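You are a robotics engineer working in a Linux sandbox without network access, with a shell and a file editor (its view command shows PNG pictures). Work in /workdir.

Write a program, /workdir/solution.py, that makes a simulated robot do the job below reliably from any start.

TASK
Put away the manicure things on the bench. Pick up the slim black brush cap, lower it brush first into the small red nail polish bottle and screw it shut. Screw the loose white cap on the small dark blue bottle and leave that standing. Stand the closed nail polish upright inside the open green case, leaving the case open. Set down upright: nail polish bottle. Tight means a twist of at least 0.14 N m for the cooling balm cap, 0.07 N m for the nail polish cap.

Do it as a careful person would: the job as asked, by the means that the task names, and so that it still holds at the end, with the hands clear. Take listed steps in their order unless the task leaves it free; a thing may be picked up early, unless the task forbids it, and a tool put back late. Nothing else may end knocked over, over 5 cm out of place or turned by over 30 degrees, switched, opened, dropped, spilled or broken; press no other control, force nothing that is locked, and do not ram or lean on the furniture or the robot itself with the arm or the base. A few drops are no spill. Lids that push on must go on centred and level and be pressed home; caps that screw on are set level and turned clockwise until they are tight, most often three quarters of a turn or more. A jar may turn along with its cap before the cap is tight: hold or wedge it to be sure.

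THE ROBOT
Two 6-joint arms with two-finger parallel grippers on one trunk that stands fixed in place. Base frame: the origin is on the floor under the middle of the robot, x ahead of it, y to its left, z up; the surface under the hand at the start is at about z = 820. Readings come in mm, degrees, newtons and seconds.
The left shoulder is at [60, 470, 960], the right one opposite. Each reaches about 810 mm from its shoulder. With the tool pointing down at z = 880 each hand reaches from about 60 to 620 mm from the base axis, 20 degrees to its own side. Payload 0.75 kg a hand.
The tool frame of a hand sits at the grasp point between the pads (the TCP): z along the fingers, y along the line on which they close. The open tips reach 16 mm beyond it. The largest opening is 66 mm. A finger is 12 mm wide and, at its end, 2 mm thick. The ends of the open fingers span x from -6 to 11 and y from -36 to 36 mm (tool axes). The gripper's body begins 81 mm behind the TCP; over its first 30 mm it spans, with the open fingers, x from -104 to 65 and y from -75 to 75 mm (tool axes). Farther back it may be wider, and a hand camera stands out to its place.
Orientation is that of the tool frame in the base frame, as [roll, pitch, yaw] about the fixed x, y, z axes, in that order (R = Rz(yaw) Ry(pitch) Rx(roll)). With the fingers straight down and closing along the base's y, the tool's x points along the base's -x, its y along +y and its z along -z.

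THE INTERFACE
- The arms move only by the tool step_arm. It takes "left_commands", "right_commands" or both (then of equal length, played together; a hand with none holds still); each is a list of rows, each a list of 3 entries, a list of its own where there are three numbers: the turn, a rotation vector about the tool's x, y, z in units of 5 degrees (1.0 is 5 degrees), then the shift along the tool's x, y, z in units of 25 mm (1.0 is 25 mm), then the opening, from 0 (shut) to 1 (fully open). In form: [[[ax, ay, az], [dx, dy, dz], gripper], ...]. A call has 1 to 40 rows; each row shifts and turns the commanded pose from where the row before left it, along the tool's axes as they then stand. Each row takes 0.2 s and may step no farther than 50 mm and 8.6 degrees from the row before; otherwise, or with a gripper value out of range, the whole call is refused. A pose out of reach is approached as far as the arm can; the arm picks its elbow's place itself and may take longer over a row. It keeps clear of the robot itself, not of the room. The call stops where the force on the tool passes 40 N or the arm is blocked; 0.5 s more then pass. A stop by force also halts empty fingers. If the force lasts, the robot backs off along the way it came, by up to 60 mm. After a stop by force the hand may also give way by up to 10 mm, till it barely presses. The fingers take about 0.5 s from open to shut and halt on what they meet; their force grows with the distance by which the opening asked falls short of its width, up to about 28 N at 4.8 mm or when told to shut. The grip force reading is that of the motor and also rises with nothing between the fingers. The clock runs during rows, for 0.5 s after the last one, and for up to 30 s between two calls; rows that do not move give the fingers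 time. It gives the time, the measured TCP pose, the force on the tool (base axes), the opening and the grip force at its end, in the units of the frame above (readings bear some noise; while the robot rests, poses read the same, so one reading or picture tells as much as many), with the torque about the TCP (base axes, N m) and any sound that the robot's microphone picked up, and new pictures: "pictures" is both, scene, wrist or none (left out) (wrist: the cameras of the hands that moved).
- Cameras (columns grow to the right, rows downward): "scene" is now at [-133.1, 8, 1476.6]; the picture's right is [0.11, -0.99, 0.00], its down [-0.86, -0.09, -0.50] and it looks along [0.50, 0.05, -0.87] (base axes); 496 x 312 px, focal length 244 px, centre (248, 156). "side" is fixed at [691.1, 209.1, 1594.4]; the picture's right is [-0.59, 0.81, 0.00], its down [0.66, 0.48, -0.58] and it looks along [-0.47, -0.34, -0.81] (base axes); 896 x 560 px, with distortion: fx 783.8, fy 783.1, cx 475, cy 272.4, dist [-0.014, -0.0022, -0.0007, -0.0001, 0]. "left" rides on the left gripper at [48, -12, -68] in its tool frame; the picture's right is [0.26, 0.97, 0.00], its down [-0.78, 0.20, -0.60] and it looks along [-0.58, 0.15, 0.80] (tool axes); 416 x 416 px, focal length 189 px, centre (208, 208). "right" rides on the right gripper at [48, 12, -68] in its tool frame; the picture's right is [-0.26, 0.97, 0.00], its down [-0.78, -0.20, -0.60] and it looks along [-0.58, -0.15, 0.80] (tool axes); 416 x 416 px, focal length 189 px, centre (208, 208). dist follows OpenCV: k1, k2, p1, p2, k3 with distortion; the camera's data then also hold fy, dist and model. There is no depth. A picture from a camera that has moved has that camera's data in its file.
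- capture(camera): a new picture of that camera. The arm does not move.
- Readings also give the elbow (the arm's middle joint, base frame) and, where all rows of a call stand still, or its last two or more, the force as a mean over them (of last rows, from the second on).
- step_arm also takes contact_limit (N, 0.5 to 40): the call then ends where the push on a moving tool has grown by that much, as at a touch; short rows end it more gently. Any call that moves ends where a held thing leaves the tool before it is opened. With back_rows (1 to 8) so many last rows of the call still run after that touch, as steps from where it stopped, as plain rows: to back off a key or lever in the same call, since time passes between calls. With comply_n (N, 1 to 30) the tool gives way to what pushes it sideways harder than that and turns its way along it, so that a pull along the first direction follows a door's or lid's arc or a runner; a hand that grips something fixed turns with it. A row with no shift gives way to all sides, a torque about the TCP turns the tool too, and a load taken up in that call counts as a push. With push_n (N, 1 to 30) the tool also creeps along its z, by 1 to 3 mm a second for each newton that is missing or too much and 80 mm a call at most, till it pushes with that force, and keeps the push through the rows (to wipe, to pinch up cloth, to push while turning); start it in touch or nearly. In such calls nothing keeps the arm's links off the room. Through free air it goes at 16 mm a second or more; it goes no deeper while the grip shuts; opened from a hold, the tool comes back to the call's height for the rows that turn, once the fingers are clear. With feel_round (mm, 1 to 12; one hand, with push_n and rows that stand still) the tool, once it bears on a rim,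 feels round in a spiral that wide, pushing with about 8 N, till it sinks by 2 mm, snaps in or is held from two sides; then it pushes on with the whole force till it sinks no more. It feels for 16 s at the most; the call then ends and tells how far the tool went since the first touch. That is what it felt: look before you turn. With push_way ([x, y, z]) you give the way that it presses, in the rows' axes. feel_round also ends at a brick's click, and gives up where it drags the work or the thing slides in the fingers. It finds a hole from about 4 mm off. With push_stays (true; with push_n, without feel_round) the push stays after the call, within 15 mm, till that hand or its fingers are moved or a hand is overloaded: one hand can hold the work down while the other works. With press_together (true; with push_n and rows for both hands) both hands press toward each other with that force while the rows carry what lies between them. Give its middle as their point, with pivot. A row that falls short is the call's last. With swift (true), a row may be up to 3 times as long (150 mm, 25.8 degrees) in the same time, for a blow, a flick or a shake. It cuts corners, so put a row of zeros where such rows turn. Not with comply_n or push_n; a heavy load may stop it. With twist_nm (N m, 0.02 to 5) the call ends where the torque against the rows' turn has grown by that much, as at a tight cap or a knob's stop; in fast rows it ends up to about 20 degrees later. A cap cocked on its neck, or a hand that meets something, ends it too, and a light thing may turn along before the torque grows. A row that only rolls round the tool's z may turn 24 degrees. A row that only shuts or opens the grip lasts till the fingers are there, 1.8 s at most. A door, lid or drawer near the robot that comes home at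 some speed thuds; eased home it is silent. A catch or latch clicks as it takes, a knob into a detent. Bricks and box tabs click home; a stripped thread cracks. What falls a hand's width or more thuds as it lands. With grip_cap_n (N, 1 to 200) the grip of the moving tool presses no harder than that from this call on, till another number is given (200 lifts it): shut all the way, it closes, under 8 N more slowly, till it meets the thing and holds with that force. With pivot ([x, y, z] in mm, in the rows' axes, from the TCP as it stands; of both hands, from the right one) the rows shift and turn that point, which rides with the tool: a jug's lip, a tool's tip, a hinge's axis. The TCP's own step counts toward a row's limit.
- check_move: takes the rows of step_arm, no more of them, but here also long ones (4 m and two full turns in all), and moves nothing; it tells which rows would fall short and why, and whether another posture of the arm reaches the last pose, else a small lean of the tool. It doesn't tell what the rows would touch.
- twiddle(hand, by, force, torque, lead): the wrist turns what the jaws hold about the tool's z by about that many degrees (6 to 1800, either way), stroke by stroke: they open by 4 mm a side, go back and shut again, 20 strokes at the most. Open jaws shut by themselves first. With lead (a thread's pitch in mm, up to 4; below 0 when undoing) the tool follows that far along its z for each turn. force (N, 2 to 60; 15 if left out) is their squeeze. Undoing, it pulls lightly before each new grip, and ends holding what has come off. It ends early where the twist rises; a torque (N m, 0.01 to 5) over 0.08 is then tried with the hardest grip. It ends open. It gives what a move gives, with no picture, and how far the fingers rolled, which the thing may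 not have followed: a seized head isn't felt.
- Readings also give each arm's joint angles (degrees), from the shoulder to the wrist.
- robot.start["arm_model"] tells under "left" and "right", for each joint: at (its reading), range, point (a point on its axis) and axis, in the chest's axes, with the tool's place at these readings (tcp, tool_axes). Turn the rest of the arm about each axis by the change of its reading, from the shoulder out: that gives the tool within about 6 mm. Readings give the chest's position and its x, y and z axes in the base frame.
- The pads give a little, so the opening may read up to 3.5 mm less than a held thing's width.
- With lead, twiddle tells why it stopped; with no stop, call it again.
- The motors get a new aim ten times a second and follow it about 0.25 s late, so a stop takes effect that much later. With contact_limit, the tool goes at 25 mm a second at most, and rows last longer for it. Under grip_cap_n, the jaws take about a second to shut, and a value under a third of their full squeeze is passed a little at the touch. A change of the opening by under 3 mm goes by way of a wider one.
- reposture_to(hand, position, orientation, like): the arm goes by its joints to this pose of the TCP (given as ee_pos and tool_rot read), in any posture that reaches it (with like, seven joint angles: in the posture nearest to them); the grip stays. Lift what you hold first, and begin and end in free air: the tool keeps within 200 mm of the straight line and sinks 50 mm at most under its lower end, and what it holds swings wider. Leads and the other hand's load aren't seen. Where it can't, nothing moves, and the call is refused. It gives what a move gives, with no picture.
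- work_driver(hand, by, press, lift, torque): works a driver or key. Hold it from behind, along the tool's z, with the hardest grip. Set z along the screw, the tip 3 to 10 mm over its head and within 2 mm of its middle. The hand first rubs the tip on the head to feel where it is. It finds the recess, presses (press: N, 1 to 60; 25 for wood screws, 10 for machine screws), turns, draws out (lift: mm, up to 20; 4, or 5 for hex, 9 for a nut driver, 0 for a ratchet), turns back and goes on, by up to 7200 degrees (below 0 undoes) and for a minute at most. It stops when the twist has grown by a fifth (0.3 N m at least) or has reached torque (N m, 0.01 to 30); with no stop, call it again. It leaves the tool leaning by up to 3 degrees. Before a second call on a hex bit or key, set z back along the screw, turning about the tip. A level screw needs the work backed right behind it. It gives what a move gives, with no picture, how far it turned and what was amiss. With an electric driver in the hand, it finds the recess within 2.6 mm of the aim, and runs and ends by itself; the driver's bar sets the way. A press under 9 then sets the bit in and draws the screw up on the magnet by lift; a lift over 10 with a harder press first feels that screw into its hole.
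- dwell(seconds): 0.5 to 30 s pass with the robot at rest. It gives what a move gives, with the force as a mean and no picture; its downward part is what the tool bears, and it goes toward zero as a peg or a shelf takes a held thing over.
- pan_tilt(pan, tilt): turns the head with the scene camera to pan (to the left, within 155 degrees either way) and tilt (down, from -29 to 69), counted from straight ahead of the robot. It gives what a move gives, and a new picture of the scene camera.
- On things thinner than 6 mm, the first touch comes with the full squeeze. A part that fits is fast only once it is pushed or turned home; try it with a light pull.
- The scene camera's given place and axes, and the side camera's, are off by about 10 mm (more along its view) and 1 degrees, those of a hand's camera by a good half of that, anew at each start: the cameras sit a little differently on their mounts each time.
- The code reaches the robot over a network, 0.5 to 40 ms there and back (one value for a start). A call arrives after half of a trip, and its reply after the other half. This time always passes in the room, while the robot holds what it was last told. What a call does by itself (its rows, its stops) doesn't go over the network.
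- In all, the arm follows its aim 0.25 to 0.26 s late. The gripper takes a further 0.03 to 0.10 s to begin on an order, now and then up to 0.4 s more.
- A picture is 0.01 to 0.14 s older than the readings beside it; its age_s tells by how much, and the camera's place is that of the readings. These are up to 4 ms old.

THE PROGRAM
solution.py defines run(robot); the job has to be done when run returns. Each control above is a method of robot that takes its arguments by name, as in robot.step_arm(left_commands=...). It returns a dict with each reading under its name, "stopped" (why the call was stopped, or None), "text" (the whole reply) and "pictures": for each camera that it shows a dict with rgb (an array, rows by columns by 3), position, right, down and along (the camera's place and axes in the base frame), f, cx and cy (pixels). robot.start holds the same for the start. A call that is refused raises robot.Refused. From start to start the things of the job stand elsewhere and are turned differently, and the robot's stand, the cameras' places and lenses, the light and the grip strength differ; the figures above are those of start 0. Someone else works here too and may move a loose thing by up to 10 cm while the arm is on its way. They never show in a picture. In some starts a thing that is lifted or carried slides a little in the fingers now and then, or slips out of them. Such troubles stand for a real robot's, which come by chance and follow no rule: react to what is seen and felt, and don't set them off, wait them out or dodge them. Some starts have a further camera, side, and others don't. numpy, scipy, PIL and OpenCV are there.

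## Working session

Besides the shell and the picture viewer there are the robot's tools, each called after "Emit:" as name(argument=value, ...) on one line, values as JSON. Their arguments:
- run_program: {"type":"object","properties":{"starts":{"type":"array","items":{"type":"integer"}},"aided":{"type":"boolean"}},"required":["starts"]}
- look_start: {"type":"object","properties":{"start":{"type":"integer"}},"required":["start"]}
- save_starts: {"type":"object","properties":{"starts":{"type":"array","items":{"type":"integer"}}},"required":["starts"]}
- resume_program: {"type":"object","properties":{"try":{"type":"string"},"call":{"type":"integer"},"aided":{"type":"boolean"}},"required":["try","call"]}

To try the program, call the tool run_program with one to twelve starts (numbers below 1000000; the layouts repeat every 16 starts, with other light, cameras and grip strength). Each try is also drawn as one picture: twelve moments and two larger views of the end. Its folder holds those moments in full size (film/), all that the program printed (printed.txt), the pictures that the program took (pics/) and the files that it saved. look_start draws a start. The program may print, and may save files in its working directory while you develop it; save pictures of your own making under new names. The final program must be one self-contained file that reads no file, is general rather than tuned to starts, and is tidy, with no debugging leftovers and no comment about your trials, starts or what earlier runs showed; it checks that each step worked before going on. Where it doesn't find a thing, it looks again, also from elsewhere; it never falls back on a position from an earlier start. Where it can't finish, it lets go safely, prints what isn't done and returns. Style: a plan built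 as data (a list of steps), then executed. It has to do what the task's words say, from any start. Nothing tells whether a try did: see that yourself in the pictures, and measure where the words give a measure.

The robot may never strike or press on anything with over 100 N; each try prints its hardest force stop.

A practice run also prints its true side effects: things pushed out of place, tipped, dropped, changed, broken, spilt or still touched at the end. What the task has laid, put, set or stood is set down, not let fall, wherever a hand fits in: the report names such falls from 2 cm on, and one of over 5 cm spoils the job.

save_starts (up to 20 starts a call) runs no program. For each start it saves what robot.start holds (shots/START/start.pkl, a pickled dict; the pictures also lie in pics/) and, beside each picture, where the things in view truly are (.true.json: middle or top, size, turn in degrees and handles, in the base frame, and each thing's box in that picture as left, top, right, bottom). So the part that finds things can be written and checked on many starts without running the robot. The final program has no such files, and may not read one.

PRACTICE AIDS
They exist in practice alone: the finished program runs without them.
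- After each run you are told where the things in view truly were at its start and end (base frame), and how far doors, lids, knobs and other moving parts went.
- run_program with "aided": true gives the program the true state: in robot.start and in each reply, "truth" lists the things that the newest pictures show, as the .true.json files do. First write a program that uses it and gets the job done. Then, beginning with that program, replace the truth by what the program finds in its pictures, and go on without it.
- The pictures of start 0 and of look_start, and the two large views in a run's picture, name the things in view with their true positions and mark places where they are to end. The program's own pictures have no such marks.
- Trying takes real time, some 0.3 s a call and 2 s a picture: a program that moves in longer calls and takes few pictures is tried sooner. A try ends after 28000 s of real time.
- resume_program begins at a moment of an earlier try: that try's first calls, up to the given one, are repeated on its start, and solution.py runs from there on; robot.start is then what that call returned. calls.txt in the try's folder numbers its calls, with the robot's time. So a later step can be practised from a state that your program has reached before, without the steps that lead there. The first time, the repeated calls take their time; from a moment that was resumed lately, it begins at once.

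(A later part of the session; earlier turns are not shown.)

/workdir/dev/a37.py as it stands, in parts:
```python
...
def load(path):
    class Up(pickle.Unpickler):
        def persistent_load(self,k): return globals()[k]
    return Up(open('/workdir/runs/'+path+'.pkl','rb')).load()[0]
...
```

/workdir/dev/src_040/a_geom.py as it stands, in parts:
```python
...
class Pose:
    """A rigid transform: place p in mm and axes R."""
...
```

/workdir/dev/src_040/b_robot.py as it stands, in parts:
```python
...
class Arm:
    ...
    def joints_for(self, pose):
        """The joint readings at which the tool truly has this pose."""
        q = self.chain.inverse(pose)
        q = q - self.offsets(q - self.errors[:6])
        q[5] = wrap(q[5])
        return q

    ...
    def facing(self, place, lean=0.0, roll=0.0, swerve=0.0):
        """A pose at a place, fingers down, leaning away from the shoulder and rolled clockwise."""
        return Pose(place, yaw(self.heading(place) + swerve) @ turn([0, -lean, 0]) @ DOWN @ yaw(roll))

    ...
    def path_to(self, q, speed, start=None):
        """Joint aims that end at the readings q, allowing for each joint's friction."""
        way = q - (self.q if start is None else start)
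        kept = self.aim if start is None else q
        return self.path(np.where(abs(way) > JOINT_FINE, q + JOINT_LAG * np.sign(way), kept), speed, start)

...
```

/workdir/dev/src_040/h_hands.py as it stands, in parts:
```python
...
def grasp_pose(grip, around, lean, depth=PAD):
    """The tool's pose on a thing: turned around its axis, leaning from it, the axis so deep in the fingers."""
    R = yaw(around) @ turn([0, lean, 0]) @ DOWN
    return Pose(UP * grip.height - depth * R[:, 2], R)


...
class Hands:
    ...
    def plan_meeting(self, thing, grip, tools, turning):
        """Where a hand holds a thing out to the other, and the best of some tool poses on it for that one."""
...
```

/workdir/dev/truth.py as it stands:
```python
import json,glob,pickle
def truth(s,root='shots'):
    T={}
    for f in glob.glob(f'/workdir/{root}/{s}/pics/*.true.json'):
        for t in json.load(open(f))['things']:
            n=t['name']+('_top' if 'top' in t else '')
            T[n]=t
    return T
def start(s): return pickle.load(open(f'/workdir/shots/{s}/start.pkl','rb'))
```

```bash
cd /workdir; cat dev/trace.py; cat dev/mk.sh dev/sum.sh dev/brief.sh dev/show.sh dev/drop3.py; dev/sum.sh '041_*'
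```

```text
# ---- dev harness: tracing, pictures, resume states
import pickle,time,sys,traceback
np.set_printoptions(precision=1,suppress=True,linewidth=200)
class Proxy:
    def __init__(s,r,n=0): s.r=r; s.n=n; s.start=r.start; s.Refused=r.Refused; s.last=r.start; s.truth={}; s.see(r.start)
    def see(s,rep):
        for t in rep.get('truth',[]):
            if 'centre' in t:
                o=s.truth.get(t['name'])
                if o and 'tooth' not in t['name'] and sum(u['name']==t['name'] for u in rep['truth'])==1 and 'tip' not in t['name'] and not t['name'].startswith(('nail polish','cooling')) and (norm(np.subtract(t['centre'],o['centre']))>1.5 or abs(wrap(t.get('yaw',0)-o.get('yaw',0)))>2): log('MOVED',t['name'],o['centre'],t['centre'])
                s.truth[t['name']]=t
    def __getattr__(s,k):
        f=getattr(s.r,k)
        def g(**kw):
            s.n+=1; rep=f(**kw); s.see(rep)
            if 'clock' in rep: s.last=rep
            for l in rep['text'].split('\n'):
                if 'sound' in l.lower() or 'heard' in l.lower(): log('SOUND',l[:120])
            if rep.get('stopped'): log('STOP',rep['stopped'][:150])
            return rep
        return g
LOG=open('log.txt','w'); PICS=[]; G={}; VIEWS=[]
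def log(*a,loud=False):
    P=G.get('P'); t='[%d %.0fs]'%(P.n,P.last.get('clock',0)) if P else ''
    print(t,*a,file=LOG,flush=True)
    if loud: print(t,*a)
TN={'nail polish':'nail polish bottle','blue bottle':'cooling balm bottle','brush cap':'nail polish cap','white cap':'cooling balm cap','green case':'travel soap case'}
def desc(th):
    z=G['job'].world.z; p=th.pose; t=G['P'].truth.get(TN[th.name]); h=getattr(th,'bare',th.shape).height/2 if th.grip else 18
    s='%s %s tilt%.1f'%(th.name,p.p-[0,0,z],angle_between(p.R[:,2],UP))
    if th.arm: s+=' inhand%s a%.1f w%.1f'%(th.in_hand(UP*th.held_at.height)-[0,0,7] if th.held_at else '',angle_between(th.in_hand.R[:,2],-UP),th.arm.width)
    if t: s+=' | err%s tilt%s yaw%s'%(p(UP*h)-t['centre']-G.get('off',0),t['tilt'],t['yaw'])
    return s
def crop(v,P,half,out=200,marks=()):
    c=v.project(P); k=out/(2*half); M=np.array([[k,0,out/2-k*c[0]],[0,k,out/2-k*c[1]]])
    im=cv2.warpAffine(np.uint8(np.clip(v.rgb*215,0,255)),M,(out,out),flags=cv2.INTER_CUBIC)
    for pts,col in marks:
        for u in np.atleast_2d(pts):
            if len(u): cv2.circle(im,tuple(np.round((M@[*u,1])*4).astype(int)),3,col,-1,cv2.LINE_AA,2)
    return im
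def shot(th,views,tag):
    for v in views:
        S=Sighting(th.shape,th.pose,v,2); m=abs(S.misfit(th.pose))<1; d=max((th.middle-v.camera.p)@v.camera.R[:,2],30)
        im=crop(v,th.middle,max(th.shape.height*.8,32)*189/d,200,[(S.edges[m],(0,255,0)),(S.edges[~m],(255,0,0))])[::-1,::-1].copy()
        cv2.putText(im,'%d %s %s'%(G['P'].n,v.arm.hand[0],tag),(2,12),0,.42,(255,0,255),1); PICS.append(im)
def wrapm(cls,name,after):
    f=getattr(cls,name)
    def g(self,*a,**k):
        t=time.process_time(); ok=False; r=None
        try: r=f(self,*a,**k); ok=True; return r
        finally: after(self,a,k,r,ok,time.process_time()-t)
    setattr(cls,name,g)
_bf=best_fit
def best_fit(*a,**k):
    r=_bf(*a,**k); G['score']=r[1]; G.setdefault('scores',[]).append(round(r[1],2)); return r
CASES=[]
def _pre(name):
    f=getattr(World,name)
    def g(self,th,views):
        t=G['P'].truth.get(TN[th.name])
        CASES.append(dict(n=G['P'].n,name=th.name,stage=getattr(th,'stage',0),p=th.pose.p,R=th.pose.R,tool=th.arm and (th.arm.pose.p,th.arm.pose.R),truth=t,off=G.get('off',0),z=self.z,
            views=[(np.uint8(np.clip(v.rgb*160,0,255)),v.camera.p,v.camera.R,np.packbits(v.hidden),v.f,v.centre) for v in self.views_of(th,views)]))
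        return f(self,th,views)
    setattr(World,name,g)
_pre('confirm'); _pre('confirm_held')
def _c(self,a,k,r,ok,t): log(' fit %.2f'%G['score'],desc(a[0]),'' if ok else 'FAIL'); shot(a[0],a[1],'%.2f'%G['score'])
wrapm(World,'confirm',_c); wrapm(World,'confirm_held',_c)
wrapm(World,'search',lambda s,a,k,r,ok,t:log(' search',r,len(a[1]),desc(a[0]) if a[0].pose else a[0].name))
def _g(g): return g and '%s lean%.0f q6 %.0f h%.0f'%(g.arm.hand,angle_between(g.tool.R[:,2],-UP),G['q'](g),g.grip.height)
def _p(s,a,k,r,ok,t): G['q']=lambda g:g.arm.joints_for(a[0].pose@g.tool)[5]; log(' plan',a[0].name,_g(r),r and r.grip.play,'%.1fs'%t)
wrapm(Hands,'plan_pick',_p)
def _a(a): return '%s %s q6 %.0f F%s w%.1f'%(a.hand[0],a.pose.p-[0,0,G['job'].world.z],a.q[5],a.force.round(0),a.width)
wrapm(Hands,'travel',lambda s,a,k,r,ok,t:log('  travel',_a(a[0]),'off',a[0].pose.p-a[1].p,'%.1fs'%t))
wrapm(Rig,'settle',lambda s,a,k,r,ok,t:log('  settle',_a(a[0]),'off',a[0].pose(a[4] if len(a)>4 else (0,0,0))-a[1](a[4] if len(a)>4 else (0,0,0))))
wrapm(Rig,'set_grip',lambda s,a,k,r,ok,t:log('  grip',_a(a[0])))
def _tw(s,a,k,r,ok,t):
    if a[1]>2: log('  twist %.0f'%a[1],_a(a[0]),'T %.2f'%a[0].torque)
    else: G.setdefault('tq',[]).append('%.0f'%(100*a[0].torque))
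wrapm(Rig,'twist',_tw)
wrapm(Job,'turn_tight',lambda s,a,k,r,ok,t:log('  tight',r,_a(a[1]),' '.join(G.pop('tq',[])),[G['P'].truth.get(TN[x.name],{}).get('yaw') for x in (a[0],a[0].cap)]))
wrapm(Job,'enter',lambda s,a,k,r,ok,t:log('  enter',r,a[0].name[0],a[2],'at',a[0].cap.arm.pose.R.T@(a[0].cap.pose.p-a[0].pose(UP*a[0].bare.height)),_a(a[0].cap.arm)))
wrapm(Job,'try_thread',lambda s,a,k,r,ok,t:log('  thread',ok,G['scores'][-2:]))
wrapm(Hands,'plan_meeting',lambda s,a,k,r,ok,t:log(' meeting',r and r[0].p,'%.1fs'%t))
wrapm(Hands,'lower',lambda s,a,k,r,ok,t:log('  lower',r,'foot %.1f'%(a[0].pose.p[2]-a[1][2]),_a(a[0].arm) if a[0].arm else ''))
def save(job):
    P=job.rig.robot; job.rig.robot=None
    import io
    class Pk(pickle.Pickler):
        def persistent_id(self,o):
            if type(o) is Tone: return [k for k,v in globals().items() if v is o][0]
            if isinstance(o,type) and globals().get(o.__name__) is o and o.__module__==Pose.__module__: return o.__name__
    Pk(open('state_%d.pkl'%P.n,'wb')).dump((job,G.get('off',0))); job.rig.robot=P
def load(path):
    class Up(pickle.Unpickler):
        def persistent_load(self,k): return globals()[k]
    return Up(open(path,'rb')).load()
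def finish():
    if PICS:
        for i in range(0,len(PICS),40):
            ims=PICS[i:i+40]; ims=ims+[ims[0]*0]*(-len(ims)%8); cv2.imwrite('sheet%d.png'%(i//40),np.vstack([np.hstack(ims[j:j+8]) for j in range(0,len(ims),8)])[...,::-1])
    pickle.dump(CASES,open('cases.pkl','wb'))
def _cal(s,a,k,r,ok,t):
    P=G['P']; e=[th.pose.p[:2]-P.truth[TN[th.name]]['centre'][:2] for th in s.placed if TN[th.name] in P.truth]
    if e: G['off']=np.r_[np.median(e,0),s.z-820]
    log('z %.1f'%s.z,G.get('off'),'%.0fs'%t)
wrapm(World,'calibrate',_cal)
def rel():
    T=G['P'].truth; f=lambda c,b:'%.0f'%((T[b]['yaw']-T[c]['yaw'])%360) if c in T and b in T else '-'
    return 'rel '+f('nail polish cap','nail polish bottle')+' '+f('cooling balm cap','cooling balm bottle')
def traced(words,step):
    def g(job,*a):
        G['n0']=G['P'].n; G['words']=words
        if G.get('saved')!=G['P'].n and job.world.clutter is not None: save(job); G['saved']=G['P'].n
        try: step(job,*a)
        except Trouble as t: log('TROUBLE',words,':',t); raise
        finally:
            if G['n0']!=G['P'].n: log('== (from %d)'%G['n0'],words,rel())
    return g
PLAN=[(w,traced(w,s),*b) for w,s,*b in PLAN]
_run=run; _Job=Job
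def run(robot):
    global Job,TRIES_IN_ALL
    TRIES_IN_ALL=ATTEMPTS
    P=G['P']=Proxy(robot,int(STATE.split('_')[-1][:-4]) if STATE else 0)
    def make(r):
        global Job
        Job=_Job
        if STATE:
            job,G['off']=load(STATE); job.rig.robot=P
            for a in job.rig.arms: a.read(robot.start); a.unmet=np.zeros(6)
            new=World(job.rig); w=job.world
            for o,n in zip((w.polish,w.balm,w.case,w.polish.cap,w.balm.cap),(new.polish,new.balm,new.case,new.polish.cap,new.balm.cap)):
                o.shared=n.shared
                for k,v in n.__dict__.items(): o.__dict__.setdefault(k,v)
        else: job=Job(P)
        G['job']=job; return job
    Job=make
    try: _run(P)
    except Exception: log(traceback.format_exc()[-700:],loud=True)
    finally: finish()
wrapm(Job,'move_aside',lambda s,a,k,r,ok,t:log('  aside',a[0].name,r))
wrapm(Job,'regrip',lambda s,a,k,r,ok,t:log('  regrip',ok))
def _pp(s,a,k,r,ok,t):
    if ok:
        b=a[0]; c=b.cap; T=G['P'].truth; R=c.arm.pose.R; e=(c.pose.p-b.pose(UP*b.bare.height))@R
        tr=(np.subtract(T[TN[c.name]]['centre'],T[TN[b.name]]['centre'])*[1,1,0]@R)[:2] if TN[c.name] in T and TN[b.name] in T else ''
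        log('  pair',c.name[0],e,tr)
wrapm(World,'confirm_pair',_pp)
#!/bin/bash
# build a traced development version: mk.sh [attempts] [state] [extra file]
cd /workdir; (cat src/*.py; cat dev/trace.py; echo "ATTEMPTS=${1:-4}"; if [ -n "$2" ]; then echo "STATE='/workdir/runs/$2.pkl'"; else echo "STATE=None"; fi; [ -n "$3" ] && cat $3) > solution.py; python3 -m py_compile solution.py
#!/bin/bash
# sum.sh RUNGLOB: one block per run: turns of the caps, entries, torques, troubles
for d in /workdir/runs/$1; do python3 - $d <<'PY'
import sys,re
L=open(sys.argv[1]+'/log.txt').read().split('\n'); out=[]
for k,(a,b,c) in enumerate((('lower the brush','screw the brush','set the nail polish down'),('put the white','screw the white','leave the blue'))):
    r=[]
    for w in (a,b,c):
        m=[l for l in L if '== ' in l and w in l and 'rel' in l]
        v=m[-1].split('rel')[1].split()[k] if m else '-'
        r.append(None if v=='-' else float(v))
    if None not in r: out.append('turn %d+%d'%((r[1]-r[0])%360,(r[2]-r[1]+30)%360-30))
T=[]
for l in L:
    if '  tight' in l:
        t=list(map(int,l.split(' w')[1].split('[')[0].split()[1:])); T.append('%s n%d T%.0f'%(l.split()[3][0],len(t),sum(t[-6:])/6))
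print(sys.argv[1].split('/')[-1],*out,'|',*T,'| enter',''.join(l.split()[3][0] for l in L if '  enter' in l),'lower',''.join(l.split()[3][0] for l in L if '  lower' in l),'regrip',sum('regrip' in l for l in L),'minfit',min(re.findall(r'fit (\d\.\d\d)','\n'.join(L)) or ['-']),*[l.split(']')[0].split()[0]+']'+l.split(':')[-1][:40] for l in L if 'TROUBLE' in l or 'MOVED' in l or 'SOUND' in l or 'STOP' in l])
PY
done
#!/bin/bash
# brief.sh RUN [from] [to]: only plans, troubles, steps, lowers, odd fits
/workdir/dev/show.sh $1 ${2:-0} ${3:-9999} | grep -E "plan|TROUBLE|==|lower|aside|search|FAIL|DROP|MOVED|STOP|SOUND|enter|thread|tight|regrip" | sed -E 's/ rel .*//; s/ yaw.*[0-9]//; s/ q6 -?[0-9]+//; s/ [0-9.]+s$//' | cut -c1-${W:-115}
#!/bin/bash
# show.sh RUN [from call] [to call]: log without routine settle lines
awk -F'[][ ]' -v a=${2:-0} -v b=${3:-9999} '$2>=a && $2<=b' /workdir/runs/$1/log.txt | grep -v "${4:-  settle}" | sed -E 's/ [0-9]+s\]/]/; s/  +/ /g; s/\[ /[/g; s/\. /  /g; s/  +/ /g' | cut -c1-170
import os
_S=int(os.getcwd().split('start')[-1]); _rng=np.random.default_rng(_S); _left=[3]
_travel=Hands.travel
def travel(self,arm,goal,*a,**k):
    th=self.world.load(arm)
    if isinstance(th,Bottle) and th.stage!=CAPPED and _left[0] and _rng.random()<(0.4 if th.upright else 0.15):
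        _left[0]-=1; rig=self.rig; key=th.name+str(th.stage)
        def play(paths,rest=0):
            del rig.play; aims=paths[arm]; f=_rng.uniform(.1,1); rig.play({arm:aims[:int(len(aims)*f)+1]}); log('DROP',key,'%.2f'%f,desc(th))
            rig.set_grip(arm,arm.width+5); rig.play({arm:[arm.aim]},2); rig.set_grip(arm,0)
            raise Trouble('test drop')
        rig.play=play
    return _travel(self,arm,goal,*a,**k)
Hands.travel=travel
041_start76 turn 166+14 turn 245+25 | T n14 T24 T n14 T38 | enter TT lower TTTTTTT regrip 1 minfit 0.56 [265] test drop [333] test drop [366] the held thing left the tool; the comma [366] the held thing left the tool; the comma
041_start77 turn 166+13 turn 247+23 | T n8 T25 T n18 T42 | enter TFT lower TTTTTTTT regrip 0 minfit 0.58 [118] test drop [122] test drop [208] test drop
041_start78 turn 165+15 turn 247+24 | T n12 T31 T n16 T48 | enter TFFFT lower TTTTTTT regrip 1 minfit 0.36 [148] the blue bottle can't be made out in th [150] thud [150] the held thing left the tool; the comma [150] the held thing left the tool; the comma [347][347 411s] MOVED travel soap case lid [4 [349] test drop [456] thud [458] test drop
041_start79 turn 164+-6 | T n9 T29 | enter T lower T regrip 0 minfit 0.00 [37] the nail polish is not as it was [93] test drop [123] test drop [157] the nail polish is nowhere to be seen [194] test drop [214] the nail polish is not as it was [233] the nail polish is not as it was [252] the nail polish is not as it was [288] the nail polish is not as it was
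041_start80 turn 167+13 turn 247+23 | T n29 T14 T n17 T44 | enter TFT lower TTTTTTTTT regrip 0 minfit 0.54 [98] test drop [163] thud [165] test drop [264] test drop
041_start81 turn 167+11 turn 248+23 | T n10 T26 T n17 T43 | enter TT lower TTTTTTTT regrip 1 minfit 0.17 [115] the nail polish can't be made out in th [117] the nail polish can't be made out in th [267] test drop [300] test drop [329] the force on the tool passed its limit  [329] the force on the tool passed its limit  [390] the force on the tool passed its limit  [390] the force on the tool passed its limit  [478] test drop
```

```bash
cd /workdir; dev/brief.sh 041_start81 | cut -c1-200 | tail -70
```

```text
[119] fit 0.17 nail polish [354.7 -170 28.8] tilt0.3 inhand[0.1 0 -1.3] a0.5 w13.8 | err[25.8 21.9 -2.4] tilt53 FAI
[139] search True 10 nail polish [328.6 -192.3 13.1] tilt90.0 | err[-0.2 0.6 0.1] tilt92
[139] search True 10 blue bottle [462.4 43.2 0 ] tilt0.0 | err[1.3 0.2 -0.1] tilt0
[139] search True 10 white cap [386.3 -0.2 0 ] tilt0.0 | err[0.3 -0.2 -0.3] tilt0
[139] search True 10 green case [362.1 170.4 0 ] tilt0.0 | err[0.1 0.5 0 ] tilt0
[139] == (from 117) find the things
[139] plan nail polish right lean90 h12 18.0
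[142] search False 1 nail polish [328.1 -192 13.1] tilt90.0 | err[-0.7 0.8 0.1] tilt92
[172] lower True foot 1.1 l [316.4 -11.9 62.4] F[9 -15 8.] w13.8
[175] == (from 139) right what has fallen
[175] plan blue bottle left lean12 h21 18.0
[203] lower True foot 0.9 l [441.5 94 27.5] F[-8 7 -3.] w30.9
[206] == (from 175) make room for the blue bottle
[206] plan white cap left lean0 h11 18.0
[251] enter True b [0 0 0.] at [-1.2 0.9 8.3] l [442.4 93.7 78 ] F[4 -5 6.] w21.2
[253] lower True foot 1.9 l [443.7 92.6 76.8] F[-17 15 -2.] w21.2
[255] == (from 206) put the white cap on the blue bottle
[262] thread True [0.15, 0.43]
[262] == (from 255) screw the white cap on
[264] DROP blue bottle2 0.35 blue bottle [413.8 31.8 17.2] tilt14.4 inhand[-3.4 1.5 -3.3] a4.9 w21.2 | err[0.6 0.8 
[267] TROUBLE tighten the white cap : test drop
[267] == (from 262) tighten the white cap
[284] search True 10 nail polish [315.4 -10.1 0 ] tilt0.0 | err[0.4 -0.1 0.8] tilt0
[284] search True 10 blue bottle [415.9 27.8 0 ] tilt0.0 | err[0.8 0.8 -0.1] tilt0
[284] search True 10 green case [362.3 170.4 0 ] tilt0.0 | err[0.3 0.4 0 ] tilt0
[284] == (from 267) find the things
[284] plan blue bottle left lean12 h64 18.0
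[287] search False 1 blue bottle [415.7 27.2 0 ] tilt0.0 | err[0.6 0.2 -0.1] tilt0
[297] DROP blue bottle2 0.92 blue bottle [425.6 69.1 33.6] tilt0.7 inhand[0.5 0 0.9] a11.5 w21.9 | err[0.6 -0.5 -0.
[300] TROUBLE make room for the blue bottle : test drop
[300] == (from 284) make room for the blue bottle
[317] search True 10 nail polish [315.5 -10 0 ] tilt0.0 | err[0.4 -0 0.8] tilt0
[317] search True 10 blue bottle [426.2 69.8 0 ] tilt0.0 | err[0.2 -0.2 -0.1] tilt0
[317] search True 10 green case [362.2 170.3 0 ] tilt0.0 | err[0.2 0.3 0 ] tilt0
[317] == (from 300) find the things
[317] plan blue bottle left lean0 h64 18.0
[329] STOP stopped in row 26 (right hand): the force on the tool passed its limit at 40 N (the readings are from af
[329] TROUBLE tighten the white cap : a move was stopped in row 26 (right hand): the force on the tool passed its l
[329] == (from 317) tighten the white cap
[343] lower True foot 0.3 l [438.5 65.8 69.8] F[-17 19 -0.] w21.8
[362] search True 10 nail polish [315.6 -10.3 0 ] tilt0.0 | err[0.6 -0.2 0.8] tilt0
[362] search False 10 blue bottle [437.1 68.3 0 ] tilt0.0 | err[0.1 0.3 -0.1] tilt0
[362] search False 10 green case [362.2 170.3 0 ] tilt0.0 | err[0.2 0.3 0 ] tilt0
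[362] == (from 329) find the things
[362] plan blue bottle left lean0 h64 18.0
[365] search False 1 blue bottle [437.6 69.7 0 ] tilt0.0 | err[0.6 1.7 -0.1] tilt0
[390] STOP stopped in row 3 (right hand): the force on the tool passed its limit at 40 N (the readings are from aft
[390] TROUBLE tighten the white cap : a move was stopped in row 3 (right hand): the force on the tool passed its li
[390] == (from 362) tighten the white cap
[421] tight True l [362.7 -9.3 98.8] F[1 -2 -5.] w21.7 25 5 30 20 30 34 13 34 23 41 22 40 28 54 46 61 30 [52.0, 174
[423] == (from 390) tighten the white cap
[432] lower True foot 0.1 l [445.2 68.6 70 ] F[3 -2 4.] w21.7
[435] plan blue bottle left lean12 h64 18.0
[437] search False 1 blue bottle [446.1 69.8 0 ] tilt0.0 | err[1.1 -0.2 -0.1] tilt0
[455] lower True foot 0.4 l [461 43.5 70.7] F[-17 19 -3.] w22.3
[458] search False 1 blue bottle [462.8 41.4 0 ] tilt0.0 | err[0.7 -0.6 -0.1] tilt0
[458] == (from 423) leave the blue bottle standing in its place
[458] plan nail polish left lean0 h53 18.0
[475] DROP nail polish3 0.51 nail polish [338.1 78.7 73.2] tilt0.3 inhand[-0.3 -0 0.6] a0.2 w13.9 | err[0 0.8 12.9]
[478] TROUBLE stand the nail polish in the case : test drop
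[478] == (from 458) stand the nail polish in the case
[495] search True 10 nail polish [338.8 79 0 ] tilt0.0 | err[0.8 0 0.8] tilt0
[495] search True 10 blue bottle [462.6 42.8 0 ] tilt0.0 | err[0.6 0.8 -0.1] tilt0
[495] search True 10 green case [362.3 170.3 0 ] tilt0.0 | err[0.3 0.3 0 ] tilt0
[495] == (from 478) find the things
[495] plan nail polish left lean0 h53 18.0
[514] lower True foot 0.8 l [363.7 172.3 62.7] F[-3 2 4.] w14.0
[517] == (from 495) stand the nail polish in the case
[533] == (from 517) see that the blue bottle still stands
[535] == (from 533) take the hands away
```

```bash
cd /workdir; dev/show.sh 041_start81 95 120 xxx; echo; dev/show.sh 041_start81 317 424 xxx; grep -n "STOP" runs/041_start81/log.txt; ls runs/041_start81; sed -n 325,332p runs/041_start81/calls.txt | cut -c1-300
```

```text
[99] settle r [365.3 -79.5 109.1] q6 -158 F[-5 -5 -4.] w32.8 off [0.3 -0.3 -0.1]
[100] grip r [365.7 -79.9 109.4] q6 -158 F[-6 -6 -1.] w13.7
[100] regrip True
[110] tight True r [366.5 -79.1 110.1] q6 -139 F[5 1 1.] w13.8 9 8 29 11 32 13 31 14 31 37 [13.0, 19.0]
[111] grip l [361.7 -46.3 83.4] q6 133 F[-2 3 -2.] w44.2
[112] == (from 72) tighten the brush cap rel 353 241
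[113] travel l [287.9 379.2 204.9] q6 2 F[11 -6 4.] w44.2 off [-2.1 -0.8 4.9] 0.1s
[114] travel r [315.7 -19.4 82.5] q6 1 F[-10 -18 -2.] w13.8 off [0.9 0.2 -4.2] 0.1s
[115] fit 0.19 nail polish [315.1 -20 23.7] tilt0.5 inhand[0.1 0 -1.3] a0.5 w13.8 | err[20.2 27.2 -2.5] tilt53 yaw-94.0 FAIL
[115] TROUBLE set the nail polish down : the nail polish can't be made out in the fingers
[115] == (from 112) set the nail polish down rel 348 241
[116] travel r [313.7 -19.1 80.3] q6 1 F[10 17 -0.] w13.8 off [-1.4 0.7 -6.4] 0.0s
[117] fit 0.21 nail polish [312.6 -19.5 21.7] tilt0.6 inhand[0.1 0 -1.3] a0.5 w13.8 | err[19.8 27.7 -2.6] tilt53 yaw-93.0 FAIL
[117] TROUBLE set the nail polish down : the nail polish can't be made out in the fingers
[117] == (from 115) set the nail polish down rel 348 241
[118] travel r [355.3 -170.3 87.7] q6 0 F[11 13 -2.] w13.8 off [0.2 -0.4 0.9] 0.0s
[119] fit 0.17 nail polish [354.7 -170 28.8] tilt0.3 inhand[0.1 0 -1.3] a0.5 w13.8 | err[25.8 21.9 -2.4] tilt53 yaw-108.0 FAIL

[317] search True 10 nail polish [315.5 -10 0 ] tilt0.0 | err[0.4 -0 0.8] tilt0 yaw74.0
[317] search True 10 blue bottle [426.2 69.8 0 ] tilt0.0 | err[0.2 -0.2 -0.1] tilt0 yaw-147.0
[317] search True 10 green case [362.2 170.3 0 ] tilt0.0 | err[0.2 0.3 0 ] tilt0 yaw77.0
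[317] == (from 300) find the things rel 351 227
[317] plan blue bottle left lean0 q6 171 h64 18.0 0.0s
[318] travel r [288.6 -379.5 199 ] q6 -3 F[10 6 2.] w65.7 off [-1.4 0.5 -1 ] 0.0s
[319] travel l [426.2 67.9 128.2] q6 171 F[-17 17 -5.] w41.0 off [-0 -1.9 -2.8] 0.1s
[320] fit 0.87 blue bottle [425.8 71.3 0 ] tilt0.0 | err[-0.2 1.3 -0.1] tilt0 yaw-147.0 
[320] settle l [427.2 69.3 128 ] q6 171 F[-17 17 -5.] w41.0 off [1.4 -2 -3 ]
[322] settle l [425.3 72.6 78.7] q6 171 F[-14 15 -5.] w41.0 off [-0.5 1.3 -1.3]
[324] settle l [426.2 71.2 69.8] q6 171 F[13 -14 3.] w41.0 off [0.4 -0.1 -1.2]
[325] grip l [425.7 71 69.5] q6 171 F[14 -14 4.] w21.9
[327] settle l [425.1 71.2 93.4] q6 171 F[13 -13 -2.] w21.9 off [-0.7 0.2 -4.2]
[327] meeting [359.4 -15.6 929 ] 0.2s
[328] travel l [404.5 44.6 100 ] q6 175 F[18 -19 0.] w21.9 off [45.1 60.2 -9.2] 0.1s
[329] STOP stopped in row 26 (right hand): the force on the tool passed its limit at 40 N (the readings are from after the stop); the commanded pose is now the m
[329] travel r [379.3 -26.9 81.9] q6 10 F[1 -1 11.] w48.8 off [1.9 0.4 12.4] 0.1s
[329] TROUBLE tighten the white cap : a move was stopped in row 26 (right hand): the force on the tool passed its limit at 40 N (the readings are from after the stop); th
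[329] == (from 317) tighten the white cap rel 351 226
[331] travel r [290.2 -380.4 207 ] q6 -4 F[11 3 4.] w48.8 off [0.2 -0.4 7 ] 0.1s
[332] travel l [435.1 71.8 90.7] q6 -9 F[-20 20 -5.] w21.9 off [0.2 1.6 -6.9] 0.1s
[333] fit 0.88 blue bottle [431.9 75.9 21.5] tilt3.8 inhand[-0.1 0.3 -1.4] a3.8 w21.9 | err[-0.8 0.1 0.3] tilt1 yaw34.0 
[338] settle l [436.7 67 78.6] q6 -9 F[-15 15 -6.] w21.9 off [-1.3 1.1 -2.7]
[343] lower True foot 0.3 l [438.5 65.8 69.8] q6 -9 F[-17 19 -0.] w21.8
[344] grip l [438.6 65.1 69.4] q6 -9 F[-3 3 3.] w40.8
[346] fit 0.83 blue bottle [437.1 68.3 0 ] tilt0.0 | err[0.1 0.3 -0.1] tilt0 yaw33.0 
[347] travel l [291.4 378.9 210 ] q6 2 F[9 -5 4.] w40.8 off [1.4 -1.1 10 ] 0.0s
[362] search True 10 nail polish [315.6 -10.3 0 ] tilt0.0 | err[0.6 -0.2 0.8] tilt0 yaw74.0
[362] search False 10 blue bottle [437.1 68.3 0 ] tilt0.0 | err[0.1 0.3 -0.1] tilt0 yaw33.0
[362] search False 10 green case [362.2 170.3 0 ] tilt0.0 | err[0.2 0.3 0 ] tilt0 yaw77.0
[362] == (from 329) find the things rel 351 226
[362] plan blue bottle left lean0 q6 170 h64 18.0 0.0s
[363] travel r [290.5 -382 201.7] q6 -4 F[10 5 3.] w48.8 off [0.5 -2 1.7] 0.0s
[364] travel l [438.3 66.3 138.6] q6 170 F[8 -8 4.] w40.8 off [1.1 -2.1 7.6] 0.0s
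[365] search False 1 blue bottle [437.6 69.7 0 ] tilt0.0 | err[0.6 1.7 -0.1] tilt0 yaw33.0
[365] fit 0.66 blue bottle [437.6 69.7 0 ] tilt0.0 | err[0.6 1.7 -0.1] tilt0 yaw33.0 
[365] settle l [439.4 67.7 138.6] q6 170 F[8 -8 4.] w40.8 off [1.7 -2 7.6]
[368] settle l [438.4 70 82.2] q6 170 F[3 -3 -3.] w40.8 off [0.8 0.3 2.2]
[377] settle l [436.8 69.7 70 ] q6 170 F[-0 -0 -2.] w40.8 off [-0.9 -0 -1 ]
[378] grip l [437.2 69.2 70.1] q6 170 F[12 -14 2.] w21.7
[380] settle l [436.8 71.3 95 ] q6 170 F[-4 5 -9.] w21.7 off [-0.4 2.1 -3.1]
[380] meeting [359.9 -15.3 929.6] 0.2s
[381] travel l [403.9 33.1 103 ] q6 175 F[18 -19 -0.] w21.7 off [43.9 48.4 -6.8] 0.1s
[382] travel r [383.8 -44.4 76 ] q6 18 F[-7 -8 6.] w48.8 off [4.1 -1.9 -2.7] 0.1s
[384] fit 0.60 blue bottle [400.8 9.9 38.1] tilt21.5 inhand[0.2 0.2 -0.9] a2.0 w21.7 | err[0.6 1.2 0.7] tilt20 yaw43.0 
[385] settle r [380.7 -42.6 75.1] q6 20 F[0 -2 -11.] w48.8 off [-0.4 -1.2 -6.7]
[389] settle r [398.8 2.7 69.4] q6 17 F[2 -3 21.] w48.8 off [1.8 -0.7 6 ]
[390] STOP stopped in row 3 (right hand): the force on the tool passed its limit at 40 N (the readings are from after the stop); the commanded pose is now the me
[390] settle r [402.2 9 65.9] q6 20 F[6 8 1.] w48.8 off [2.4 -2.4 5.7]
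[390] TROUBLE tighten the white cap : a move was stopped in row 3 (right hand): the force on the tool passed its limit at 40 N (the readings are from after the stop); the
[390] == (from 362) tighten the white cap rel 351 226
[390] meeting [359.1 -14.1 928.4] 0.2s
[392] travel r [289 -383.4 201.3] q6 -5 F[10 4 2.] w48.8 off [-1 -3.4 1.3] 0.1s
[393] travel l [362.3 -12.1 96.9] q6 169 F[14 -14 -4.] w21.7 off [3.2 2 -11.7] 0.1s
[394] travel r [366.8 -94.1 107.6] q6 85 F[2 0 5.] w48.8 off [3.4 0 -3.1] 0.0s
[396] fit 0.68 blue bottle [362.4 -59.5 46.5] tilt45.1 inhand[-0.7 -0 -0.9] a1.8 w21.7 | err[-0.2 1.5 -0.6] tilt44 yaw56.0 
[397] settle r [361.3 -90.7 105 ] q6 85 F[4 1 4.] w48.8 off [-1.4 1.2 -3.7]
[401] settle r [362.8 -55.8 71.3] q6 81 F[4 4 2.] w48.8 off [0.6 0.1 -1.4]
[403] settle r [361.9 -50 65.5] q6 81 F[-9 -10 3.] w48.8 off [-0.2 -0.4 -0.7]
[404] grip r [362.6 -49.5 65.9] q6 82 F[-10 -10 2.] w30.5
[421] tight True l [362.7 -9.3 98.8] q6 135 F[1 -2 -5.] w21.7 25 5 30 20 30 34 13 34 23 41 22 40 28 54 46 61 30 [52.0, 174.0]
[422] grip r [362.7 -47.5 66.1] q6 81 F[-3 -2 2.] w48.1
[423] == (from 390) tighten the white cap rel 351 237
[424] travel r [288.9 -381.2 202.3] q6 -4 F[10 5 3.] w48.1 off [-1.1 -1.2 2.3] 0.0s
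200:[329 449s] STOP stopped in row 26 (right hand): the force on the tool passed its limit at 40 N (the readings are from after the stop); the commanded pose is now the m
232:[390 529s] STOP stopped in row 3 (right hand): the force on the tool passed its limit at 40 N (the readings are from after the stop); the commanded pose is now the me
calls.txt
cases.pkl
film
film.png
log.txt
pics
printed.txt
sheet0.png
sheet1.png
solution.py
state_112.pkl
state_115.pkl
state_117.pkl
state_139.pkl
state_175.pkl
state_206.pkl
state_24.pkl
state_255.pkl
state_262.pkl
state_267.pkl
state_284.pkl
state_300.pkl
state_317.pkl
state_329.pkl
state_362.pkl
state_390.pkl
state_423.pkl
state_458.pkl
state_478.pkl
state_495.pkl
state_517.pkl
state_533.pkl
state_65.pkl
state_72.pkl
325 439.9 s step_arm
326 441.2 s step_arm
327 442.2 s step_arm
328 443.7 s step_arm
329 449.4 s step_arm
330 451.6 s step_arm
331 458.0 s step_arm
332 464.0 s step_arm
```

```bash
cd /workdir; dev/show.sh 041_start81 65 99 xxx; ls runs/041_start81/pics | tr '\n' ' ' | cut -c1-1500; cat dev/lib.py dev/a37.py | head -80
```

```text
[65] == (from 24) lower the brush cap into the nail polish rel 170 241
[66] travel l [194.9 -107.6 65.7] q6 94 F[0 2 -8.] w66.2 off [0.1 0.1 -4.3] 0.0s
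[68] twist 334 r [363.2 -168.4 63.6] q6 166 F[-0 -3 11.] w14.1 T 0.12
[70] settle r [363.6 -167.2 81.9] q6 166 F[11 12 -2.] w14.1 off [0.4 1.2 -1.6]
[72] thread True [0.29, 0.7]
[72] == (from 65) screw the brush cap on rel 337 241
[72] meeting [361.7 -83.6 926.9] 0.0s
[73] travel l [289.8 377.4 197.7] q6 2 F[6 -3 -3.] w66.2 off [-0.2 -2.6 -2.3] 0.0s
[75] travel r [362.4 -84.6 106.4] q6 -155 F[12 9 -3.] w14.0 off [0.7 -1 -0.7] 0.1s
[76] travel l [354.6 -4.7 123.5] q6 134 F[4 -5 3.] w44.1 off [1.5 4.8 -2.8] 0.1s
[78] fit 0.62 nail polish [357.6 -38.6 64.3] tilt49.1 inhand[3 -0 0.8] a7.9 w14.0 | err[-0.4 -1.9 0.9] tilt47 yaw9.0 
[79] settle l [350.5 -7.1 117.9] q6 132 F[13 -15 -2.] w44.1 off [-0.9 0.3 -7.5]
[81] settle l [356.2 -41.1 87.2] q6 131 F[-8 11 3.] w44.1 off [-1.2 -0.8 0.3]
[86] settle l [358.4 -46.3 80.2] q6 132 F[-8 9 -4.] w44.1 off [-0.2 -0.2 0.1]
[87] grip l [358.9 -46.4 80.7] q6 132 F[-2 4 -1.] w26.8
[88] grip r [361.8 -84.7 108.5] q6 -155 F[3 3 -4.] w32.8
[92] fit 0.71 nail polish [359.5 -37.6 66.4] tilt44.4 inhand[-0 -0 -2.2] a85.3 w26.7 | err[1.1 0.1 1 ] tilt47 yaw11.0 
[99] settle r [365.3 -79.5 109.1] q6 -158 F[-5 -5 -4.] w32.8 off [0.3 -0.3 -0.1]
000_left.json 000_left.png 000_right.json 000_right.png 000_scene.json 000_scene.png 000_side.json 000_side.png 002_left.json 002_left.png 003_right.json 003_right.png 005_left.json 005_left.png 006_right.json 006_right.png 009_left.json 009_left.png 010_right.json 010_right.png 012_left.json 012_left.png 013_right.json 013_right.png 015_left.json 015_left.png 016_right.json 016_right.png 019_left.json 019_left.png 020_right.json 020_right.png 022_left.json 022_left.png 023_right.json 023_right.png 026_left.json 026_left.png 027_right.json 027_right.png 031_right.json 031_right.png 044_right.json 044_right.png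 047_right.json 047_right.png 048_left.json 048_left.png 053_right.json 053_right.png 054_left.json 054_left.png 060_right.json 060_right.png 061_left.json 061_left.png 075_right.json 075_right.png 076_left.json 076_left.png 083_right.json 083_right.png 084_left.json 084_left.png 092_right.json 092_right.png 093_left.json 093_left.png 108_right.json 108_right.png 109_left.json 109_left.png 135_right.json 135_right.png 137_right.json 137_right.png 140_right.json 140_right.png 148_left.json 148_left.png 149_right.json 149_right.png 151_left.json 151_left.png 152_right.json 152_right.png 154_left.json 154_left.png 155_right.json 155_right.png 158_left.json 158_left.png 159_right.json 159_right.png 161_left.json 161_left.png 162_right.json 162_right.png 166_right.json 166_right.png 179_right.json 179_right.png 180_left.json 180_left.png 192_left.json 192_left.png 202_left.js
import glob,pickle,sys,time,json
sys.path.insert(0,'/workdir/dev')
for _f in sorted(glob.glob('/workdir/src/*.py')): exec(compile(open(_f).read(),_f,'exec'))
np.set_printoptions(precision=2,suppress=True,linewidth=170)
def load003(s):
    L=pickle.load(open(f'/workdir/runs/003_start{s}/log.pkl','rb')); arms={h:Arm(h,L[0]['r']) for h in HANDS}; Vs=[]
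    for l in L[1:]:
        for h in HANDS:
            if h in l['r']['pictures']:
                arms[h].read(l['r']); v=View(arms[h],l['r']['pictures'][h]); v.tag=l['tag']; Vs.append(v)
    return arms,Vs
from truth import truth
def calibrated(s):
    arms,Vs=load003(s); E,z=pickle.load(open(f'/workdir/dev/cal{s}.pkl','rb'))
    for h in HANDS: arms[h].errors=E[h]
    for v in Vs: v.update()
    return arms,Vs,z
def crop(v,P,half=24,out=240,marks=()):
    c=v.project(P); k=out/(2*half); M=np.array([[k,0,out/2-k*c[0]],[0,k,out/2-k*c[1]]])
    im=cv2.warpAffine(np.uint8(np.clip(v.rgb*215,0,255)),M,(out,out),flags=cv2.INTER_CUBIC)
    for pts,col in marks:
        for u in np.atleast_2d(pts): cv2.circle(im,tuple(np.round((M@[*u,1])*4).astype(int)),4,col,-1,cv2.LINE_AA,2)
    return im
def sheet(ims,n,name='/workdir/v/a.png'):
    ims=ims+[ims[0]*0]*(-len(ims)%n); cv2.imwrite(name,np.vstack([np.hstack(ims[i:i+n]) for i in range(0,len(ims),n)])[...,::-1])
def case_view(t):
    im,p,R,hid,f,c=t; v=View.__new__(View); v.f=f; v.centre=c; v.rgb=np.float32(im)/160; v.size=np.array(im.shape[1::-1])
    v.grey=v.rgb.mean(2); v.smooth=cv2.GaussianBlur(v.rgb,(0,0),0.8); v.camera=Pose(p,R); v.hidden=np.unpackbits(hid)[:v.grey.size].reshape(v.grey.shape)>0; v.cues={}; v.masks={}; v.glare=np.float32(np.all(v.rgb>=v.rgb.max((0,1))-0.025,-1))
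    return v
def cases(pattern,name=None):
    for f in sorted(glob.glob('/workdir/runs/'+pattern+'/cases.pkl')):
        for c in pickle.load(open(f,'rb')):
            if name is None or c['name']==name:
                c['run']=f.split('/')[-2]; yield c
def load_run(run,n=16):
    """arms and first n views of a run, from its pics"""
    d='/workdir/runs/'+run+'/pics/'; st=pickle.load(open('/workdir/shots/0/start.pkl','rb'))
    def pic(f):
        j=json.load(open(f[:-4]+'.json')); j['rgb']=cv2.imread(f)[...,::-1]; return j
    arms={h:Arm(h,st) for h in HANDS}; V=[]
    for k,f in enumerate([f for f in sorted(glob.glob(d+'*.png')) if f.split('/')[-1][:3]!='000' and '.' not in f.split('/')[-1][:-4]][:n]):
        j=pic(f); a=arms[f.split('_')[-1][:-4]]
        cam=Pose(j['position'],Rotation.from_matrix(np.c_[j['right'],j['down'],j['along']]).as_matrix())
        a.q=a.chain.inverse(cam@a.mount.inverse()); a.width=45 if k in(12,13) else 66; V.append(View(a,j))
    return list(arms.values()),V
def calib(arms,V):
    C=Calibration(arms)
    for a in arms: C.find_mount(a,[v for v in V[10:16] if v.arm is a])
    C.add(V,(28,4)); return C
def scatter(x,y,c=None,title='',size=330):
    im=np.full((size,size,3),255,np.uint8); x,y=np.asarray(x),np.asarray(y); X=abs(x).max()*1.05; Y=abs(y).max()*1.05
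    cv2.line(im,(size//2,0),(size//2,size),(200,)*3); cv2.line(im,(0,size//2),(size,size//2),(200,)*3)
    col=[(255,0,0),(0,150,0),(0,0,255),(200,150,0),(200,0,200),(0,0,0)]
    for i,(a,b) in enumerate(zip(x,y)): cv2.circle(im,(int(size/2*(1+a/X)),int(size/2*(1-b/Y))),1,col[int(c[i])%6 if c is not None else 5],-1)
    cv2.putText(im,'%s X%.2f Y%.2f'%(title,X,Y),(2,12),0,.42,(0,0,0),1); cv2.rectangle(im,(0,0),(size-1,size-1),(0,0,0)); return im
from lib import *
import io
def load(path):
    class Up(pickle.Unpickler):
        def persistent_load(self,k): return globals()[k]
    return Up(open('/workdir/runs/'+path+'.pkl','rb')).load()[0]
if __name__=='__main__':
    job=load('033_start63/state_228'); w=job.world; h=job.hands; th=w.polish; arm=th.arm; other=job.rig.other(arm)
    grip=max(th.grips+th.shared,key=lambda g:g.height); around=bearing(th.in_hand.R[1]); print(grip,th.held_at,th.in_hand.p,th.in_hand.R[:,2])
    theirs=Body(grip.width+OPENING); palm=cKDTree(th.in_hand.inverse()(PALM))
    for half in (0,180):
        tool=grasp_pose(grip,around+half,0); print(palm.query(tool(theirs.points))[0].min())
def views_at(run,job,a,b,width=None):
    V=[]
    for f in sorted(glob.glob('/workdir/runs/'+run+'/pics/*.png')):
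        n=f.split('/')[-1][:-4]
        if '.' in n or not a<int(n.split('_')[0])<=b: continue
        j=json.load(open(f[:-4]+'.json')); j['rgb']=cv2.imread(f)[...,::-1]; arm=job.rig.arms[n.endswith('right')]
        arm.q=arm.chain.inverse(Pose(j['position'],Rotation.from_matrix(np.c_[j['right'],j['down'],j['along']]).as_matrix())@arm.mount.inverse())
        if width: arm.width=width
        V.append(View(arm,j))
    return V
def steps(run):
    import re
    return [(int(m[2]),int(m[1]),m[3]) for m in (re.match(r'\[(\d+) .*== \(from (\d+)\) (.*) rel',l) for l in open('/workdir/runs/'+run+'/log.txt')) if m]
```

View /workdir/runs/041_start81/sheet0.png

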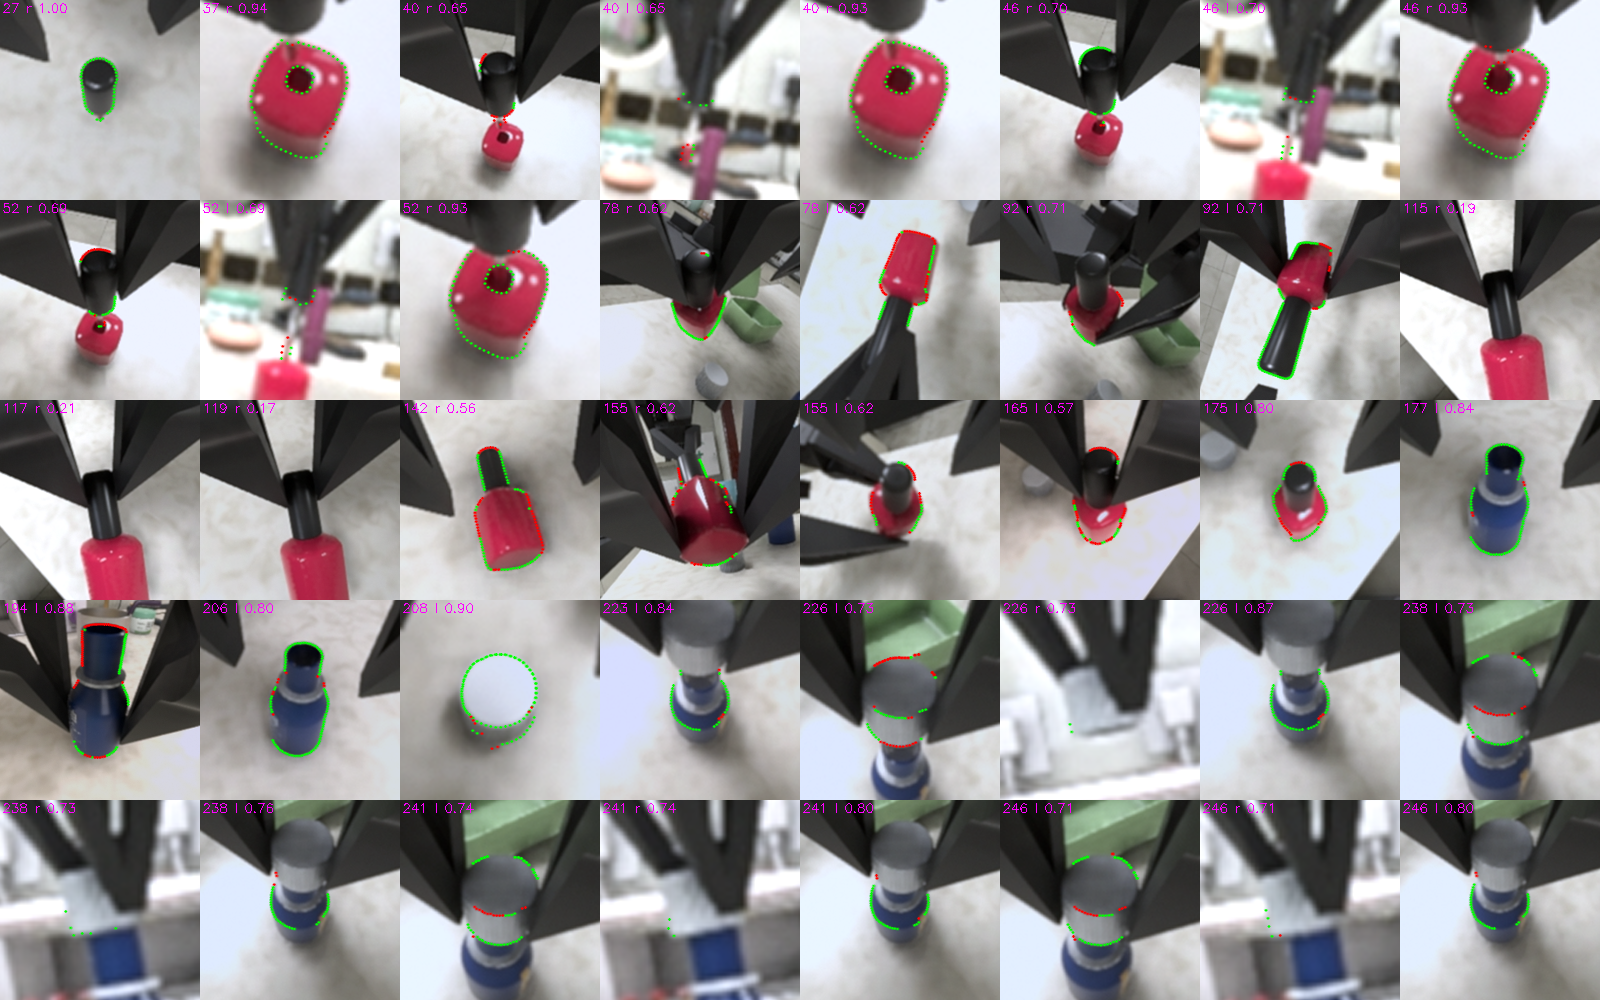

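```bash
cd /workdir/dev; cat > a55.py <<'E'
from a37 import *
job=load('041_start81/state_317'); w=job.world; h=job.hands; arm=job.rig.arms[0]
print(arm.chain.limits)
job=load('041_start81/state_329'); w=job.world; h=job.hands; arm=job.rig.arms[0]; print(arm.q, arm.aim)
th=w.balm
# reconstruct start of the travel
st=Pose([425.1,71.2,w.z+93.4]); 
for roll in range(0,360,1):
    p=arm.facing(st.p,roll=roll)
    if abs(arm.joints_for(p)[5]-171)<.6: break
arm.q=arm.joints_for(p); arm.slack*=0
meeting,tool=h.plan_meeting(th,th.grip,[grasp_pose(th.grip,a,90) for a in range(0,360,15)],True)
print(meeting.p,arm.joints_for(meeting))
for q in arm.path_to(arm.joints_for(meeting),100): print(q)
E
python3 a55.py; sed -n 110,116p ../runs/041_start81/calls.txt; ls ../runs/041_start81/film
```

```text
[[-175.  175.]
 [-104.   70.]
 [   2.  178.]
 [-175.  175.]
 [-105.  126.]
 [-175.  175.]]
[ 46.36  35.8   64.6   13.12  71.23 174.96] [ 46.45  35.08  64.89  13.2   71.05 174.81]
[359.38 -15.6  929.04] [ 48.72  26.52  89.47  49.94  37.04 169.09]
[ 46.9   39.    58.92   5.58  78.05 173.44]
[ 46.65  36.65  63.18  10.42  72.82 175.26]
[ 46.51  34.36  67.65  15.39  67.21 176.52]
[ 46.54  32.2   72.22  20.64  61.3  177.14]
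[ 46.74  30.22  76.79  26.37  55.2  176.97]
[ 47.17  28.46  81.29  32.86  48.99 175.82]
[ 47.85  26.97  85.64  40.54  42.82 173.32]
[ 48.81  25.8   89.76  50.02  36.86 168.94]
110 142.8 s step_arm
111 144.3 s step_arm
112 146.1 s step_arm
113 151.9 s step_arm
114 158.3 s step_arm
115 158.4 s capture
116 159.6 s step_arm
00_0s.png
01_33s.png
02_64s.png
03_97s.png
04_127s.png
05_162s.png
06_221s.png
07_286s.png
08_366s.png
09_458s.png
10_597s.png
11_713s.png
```

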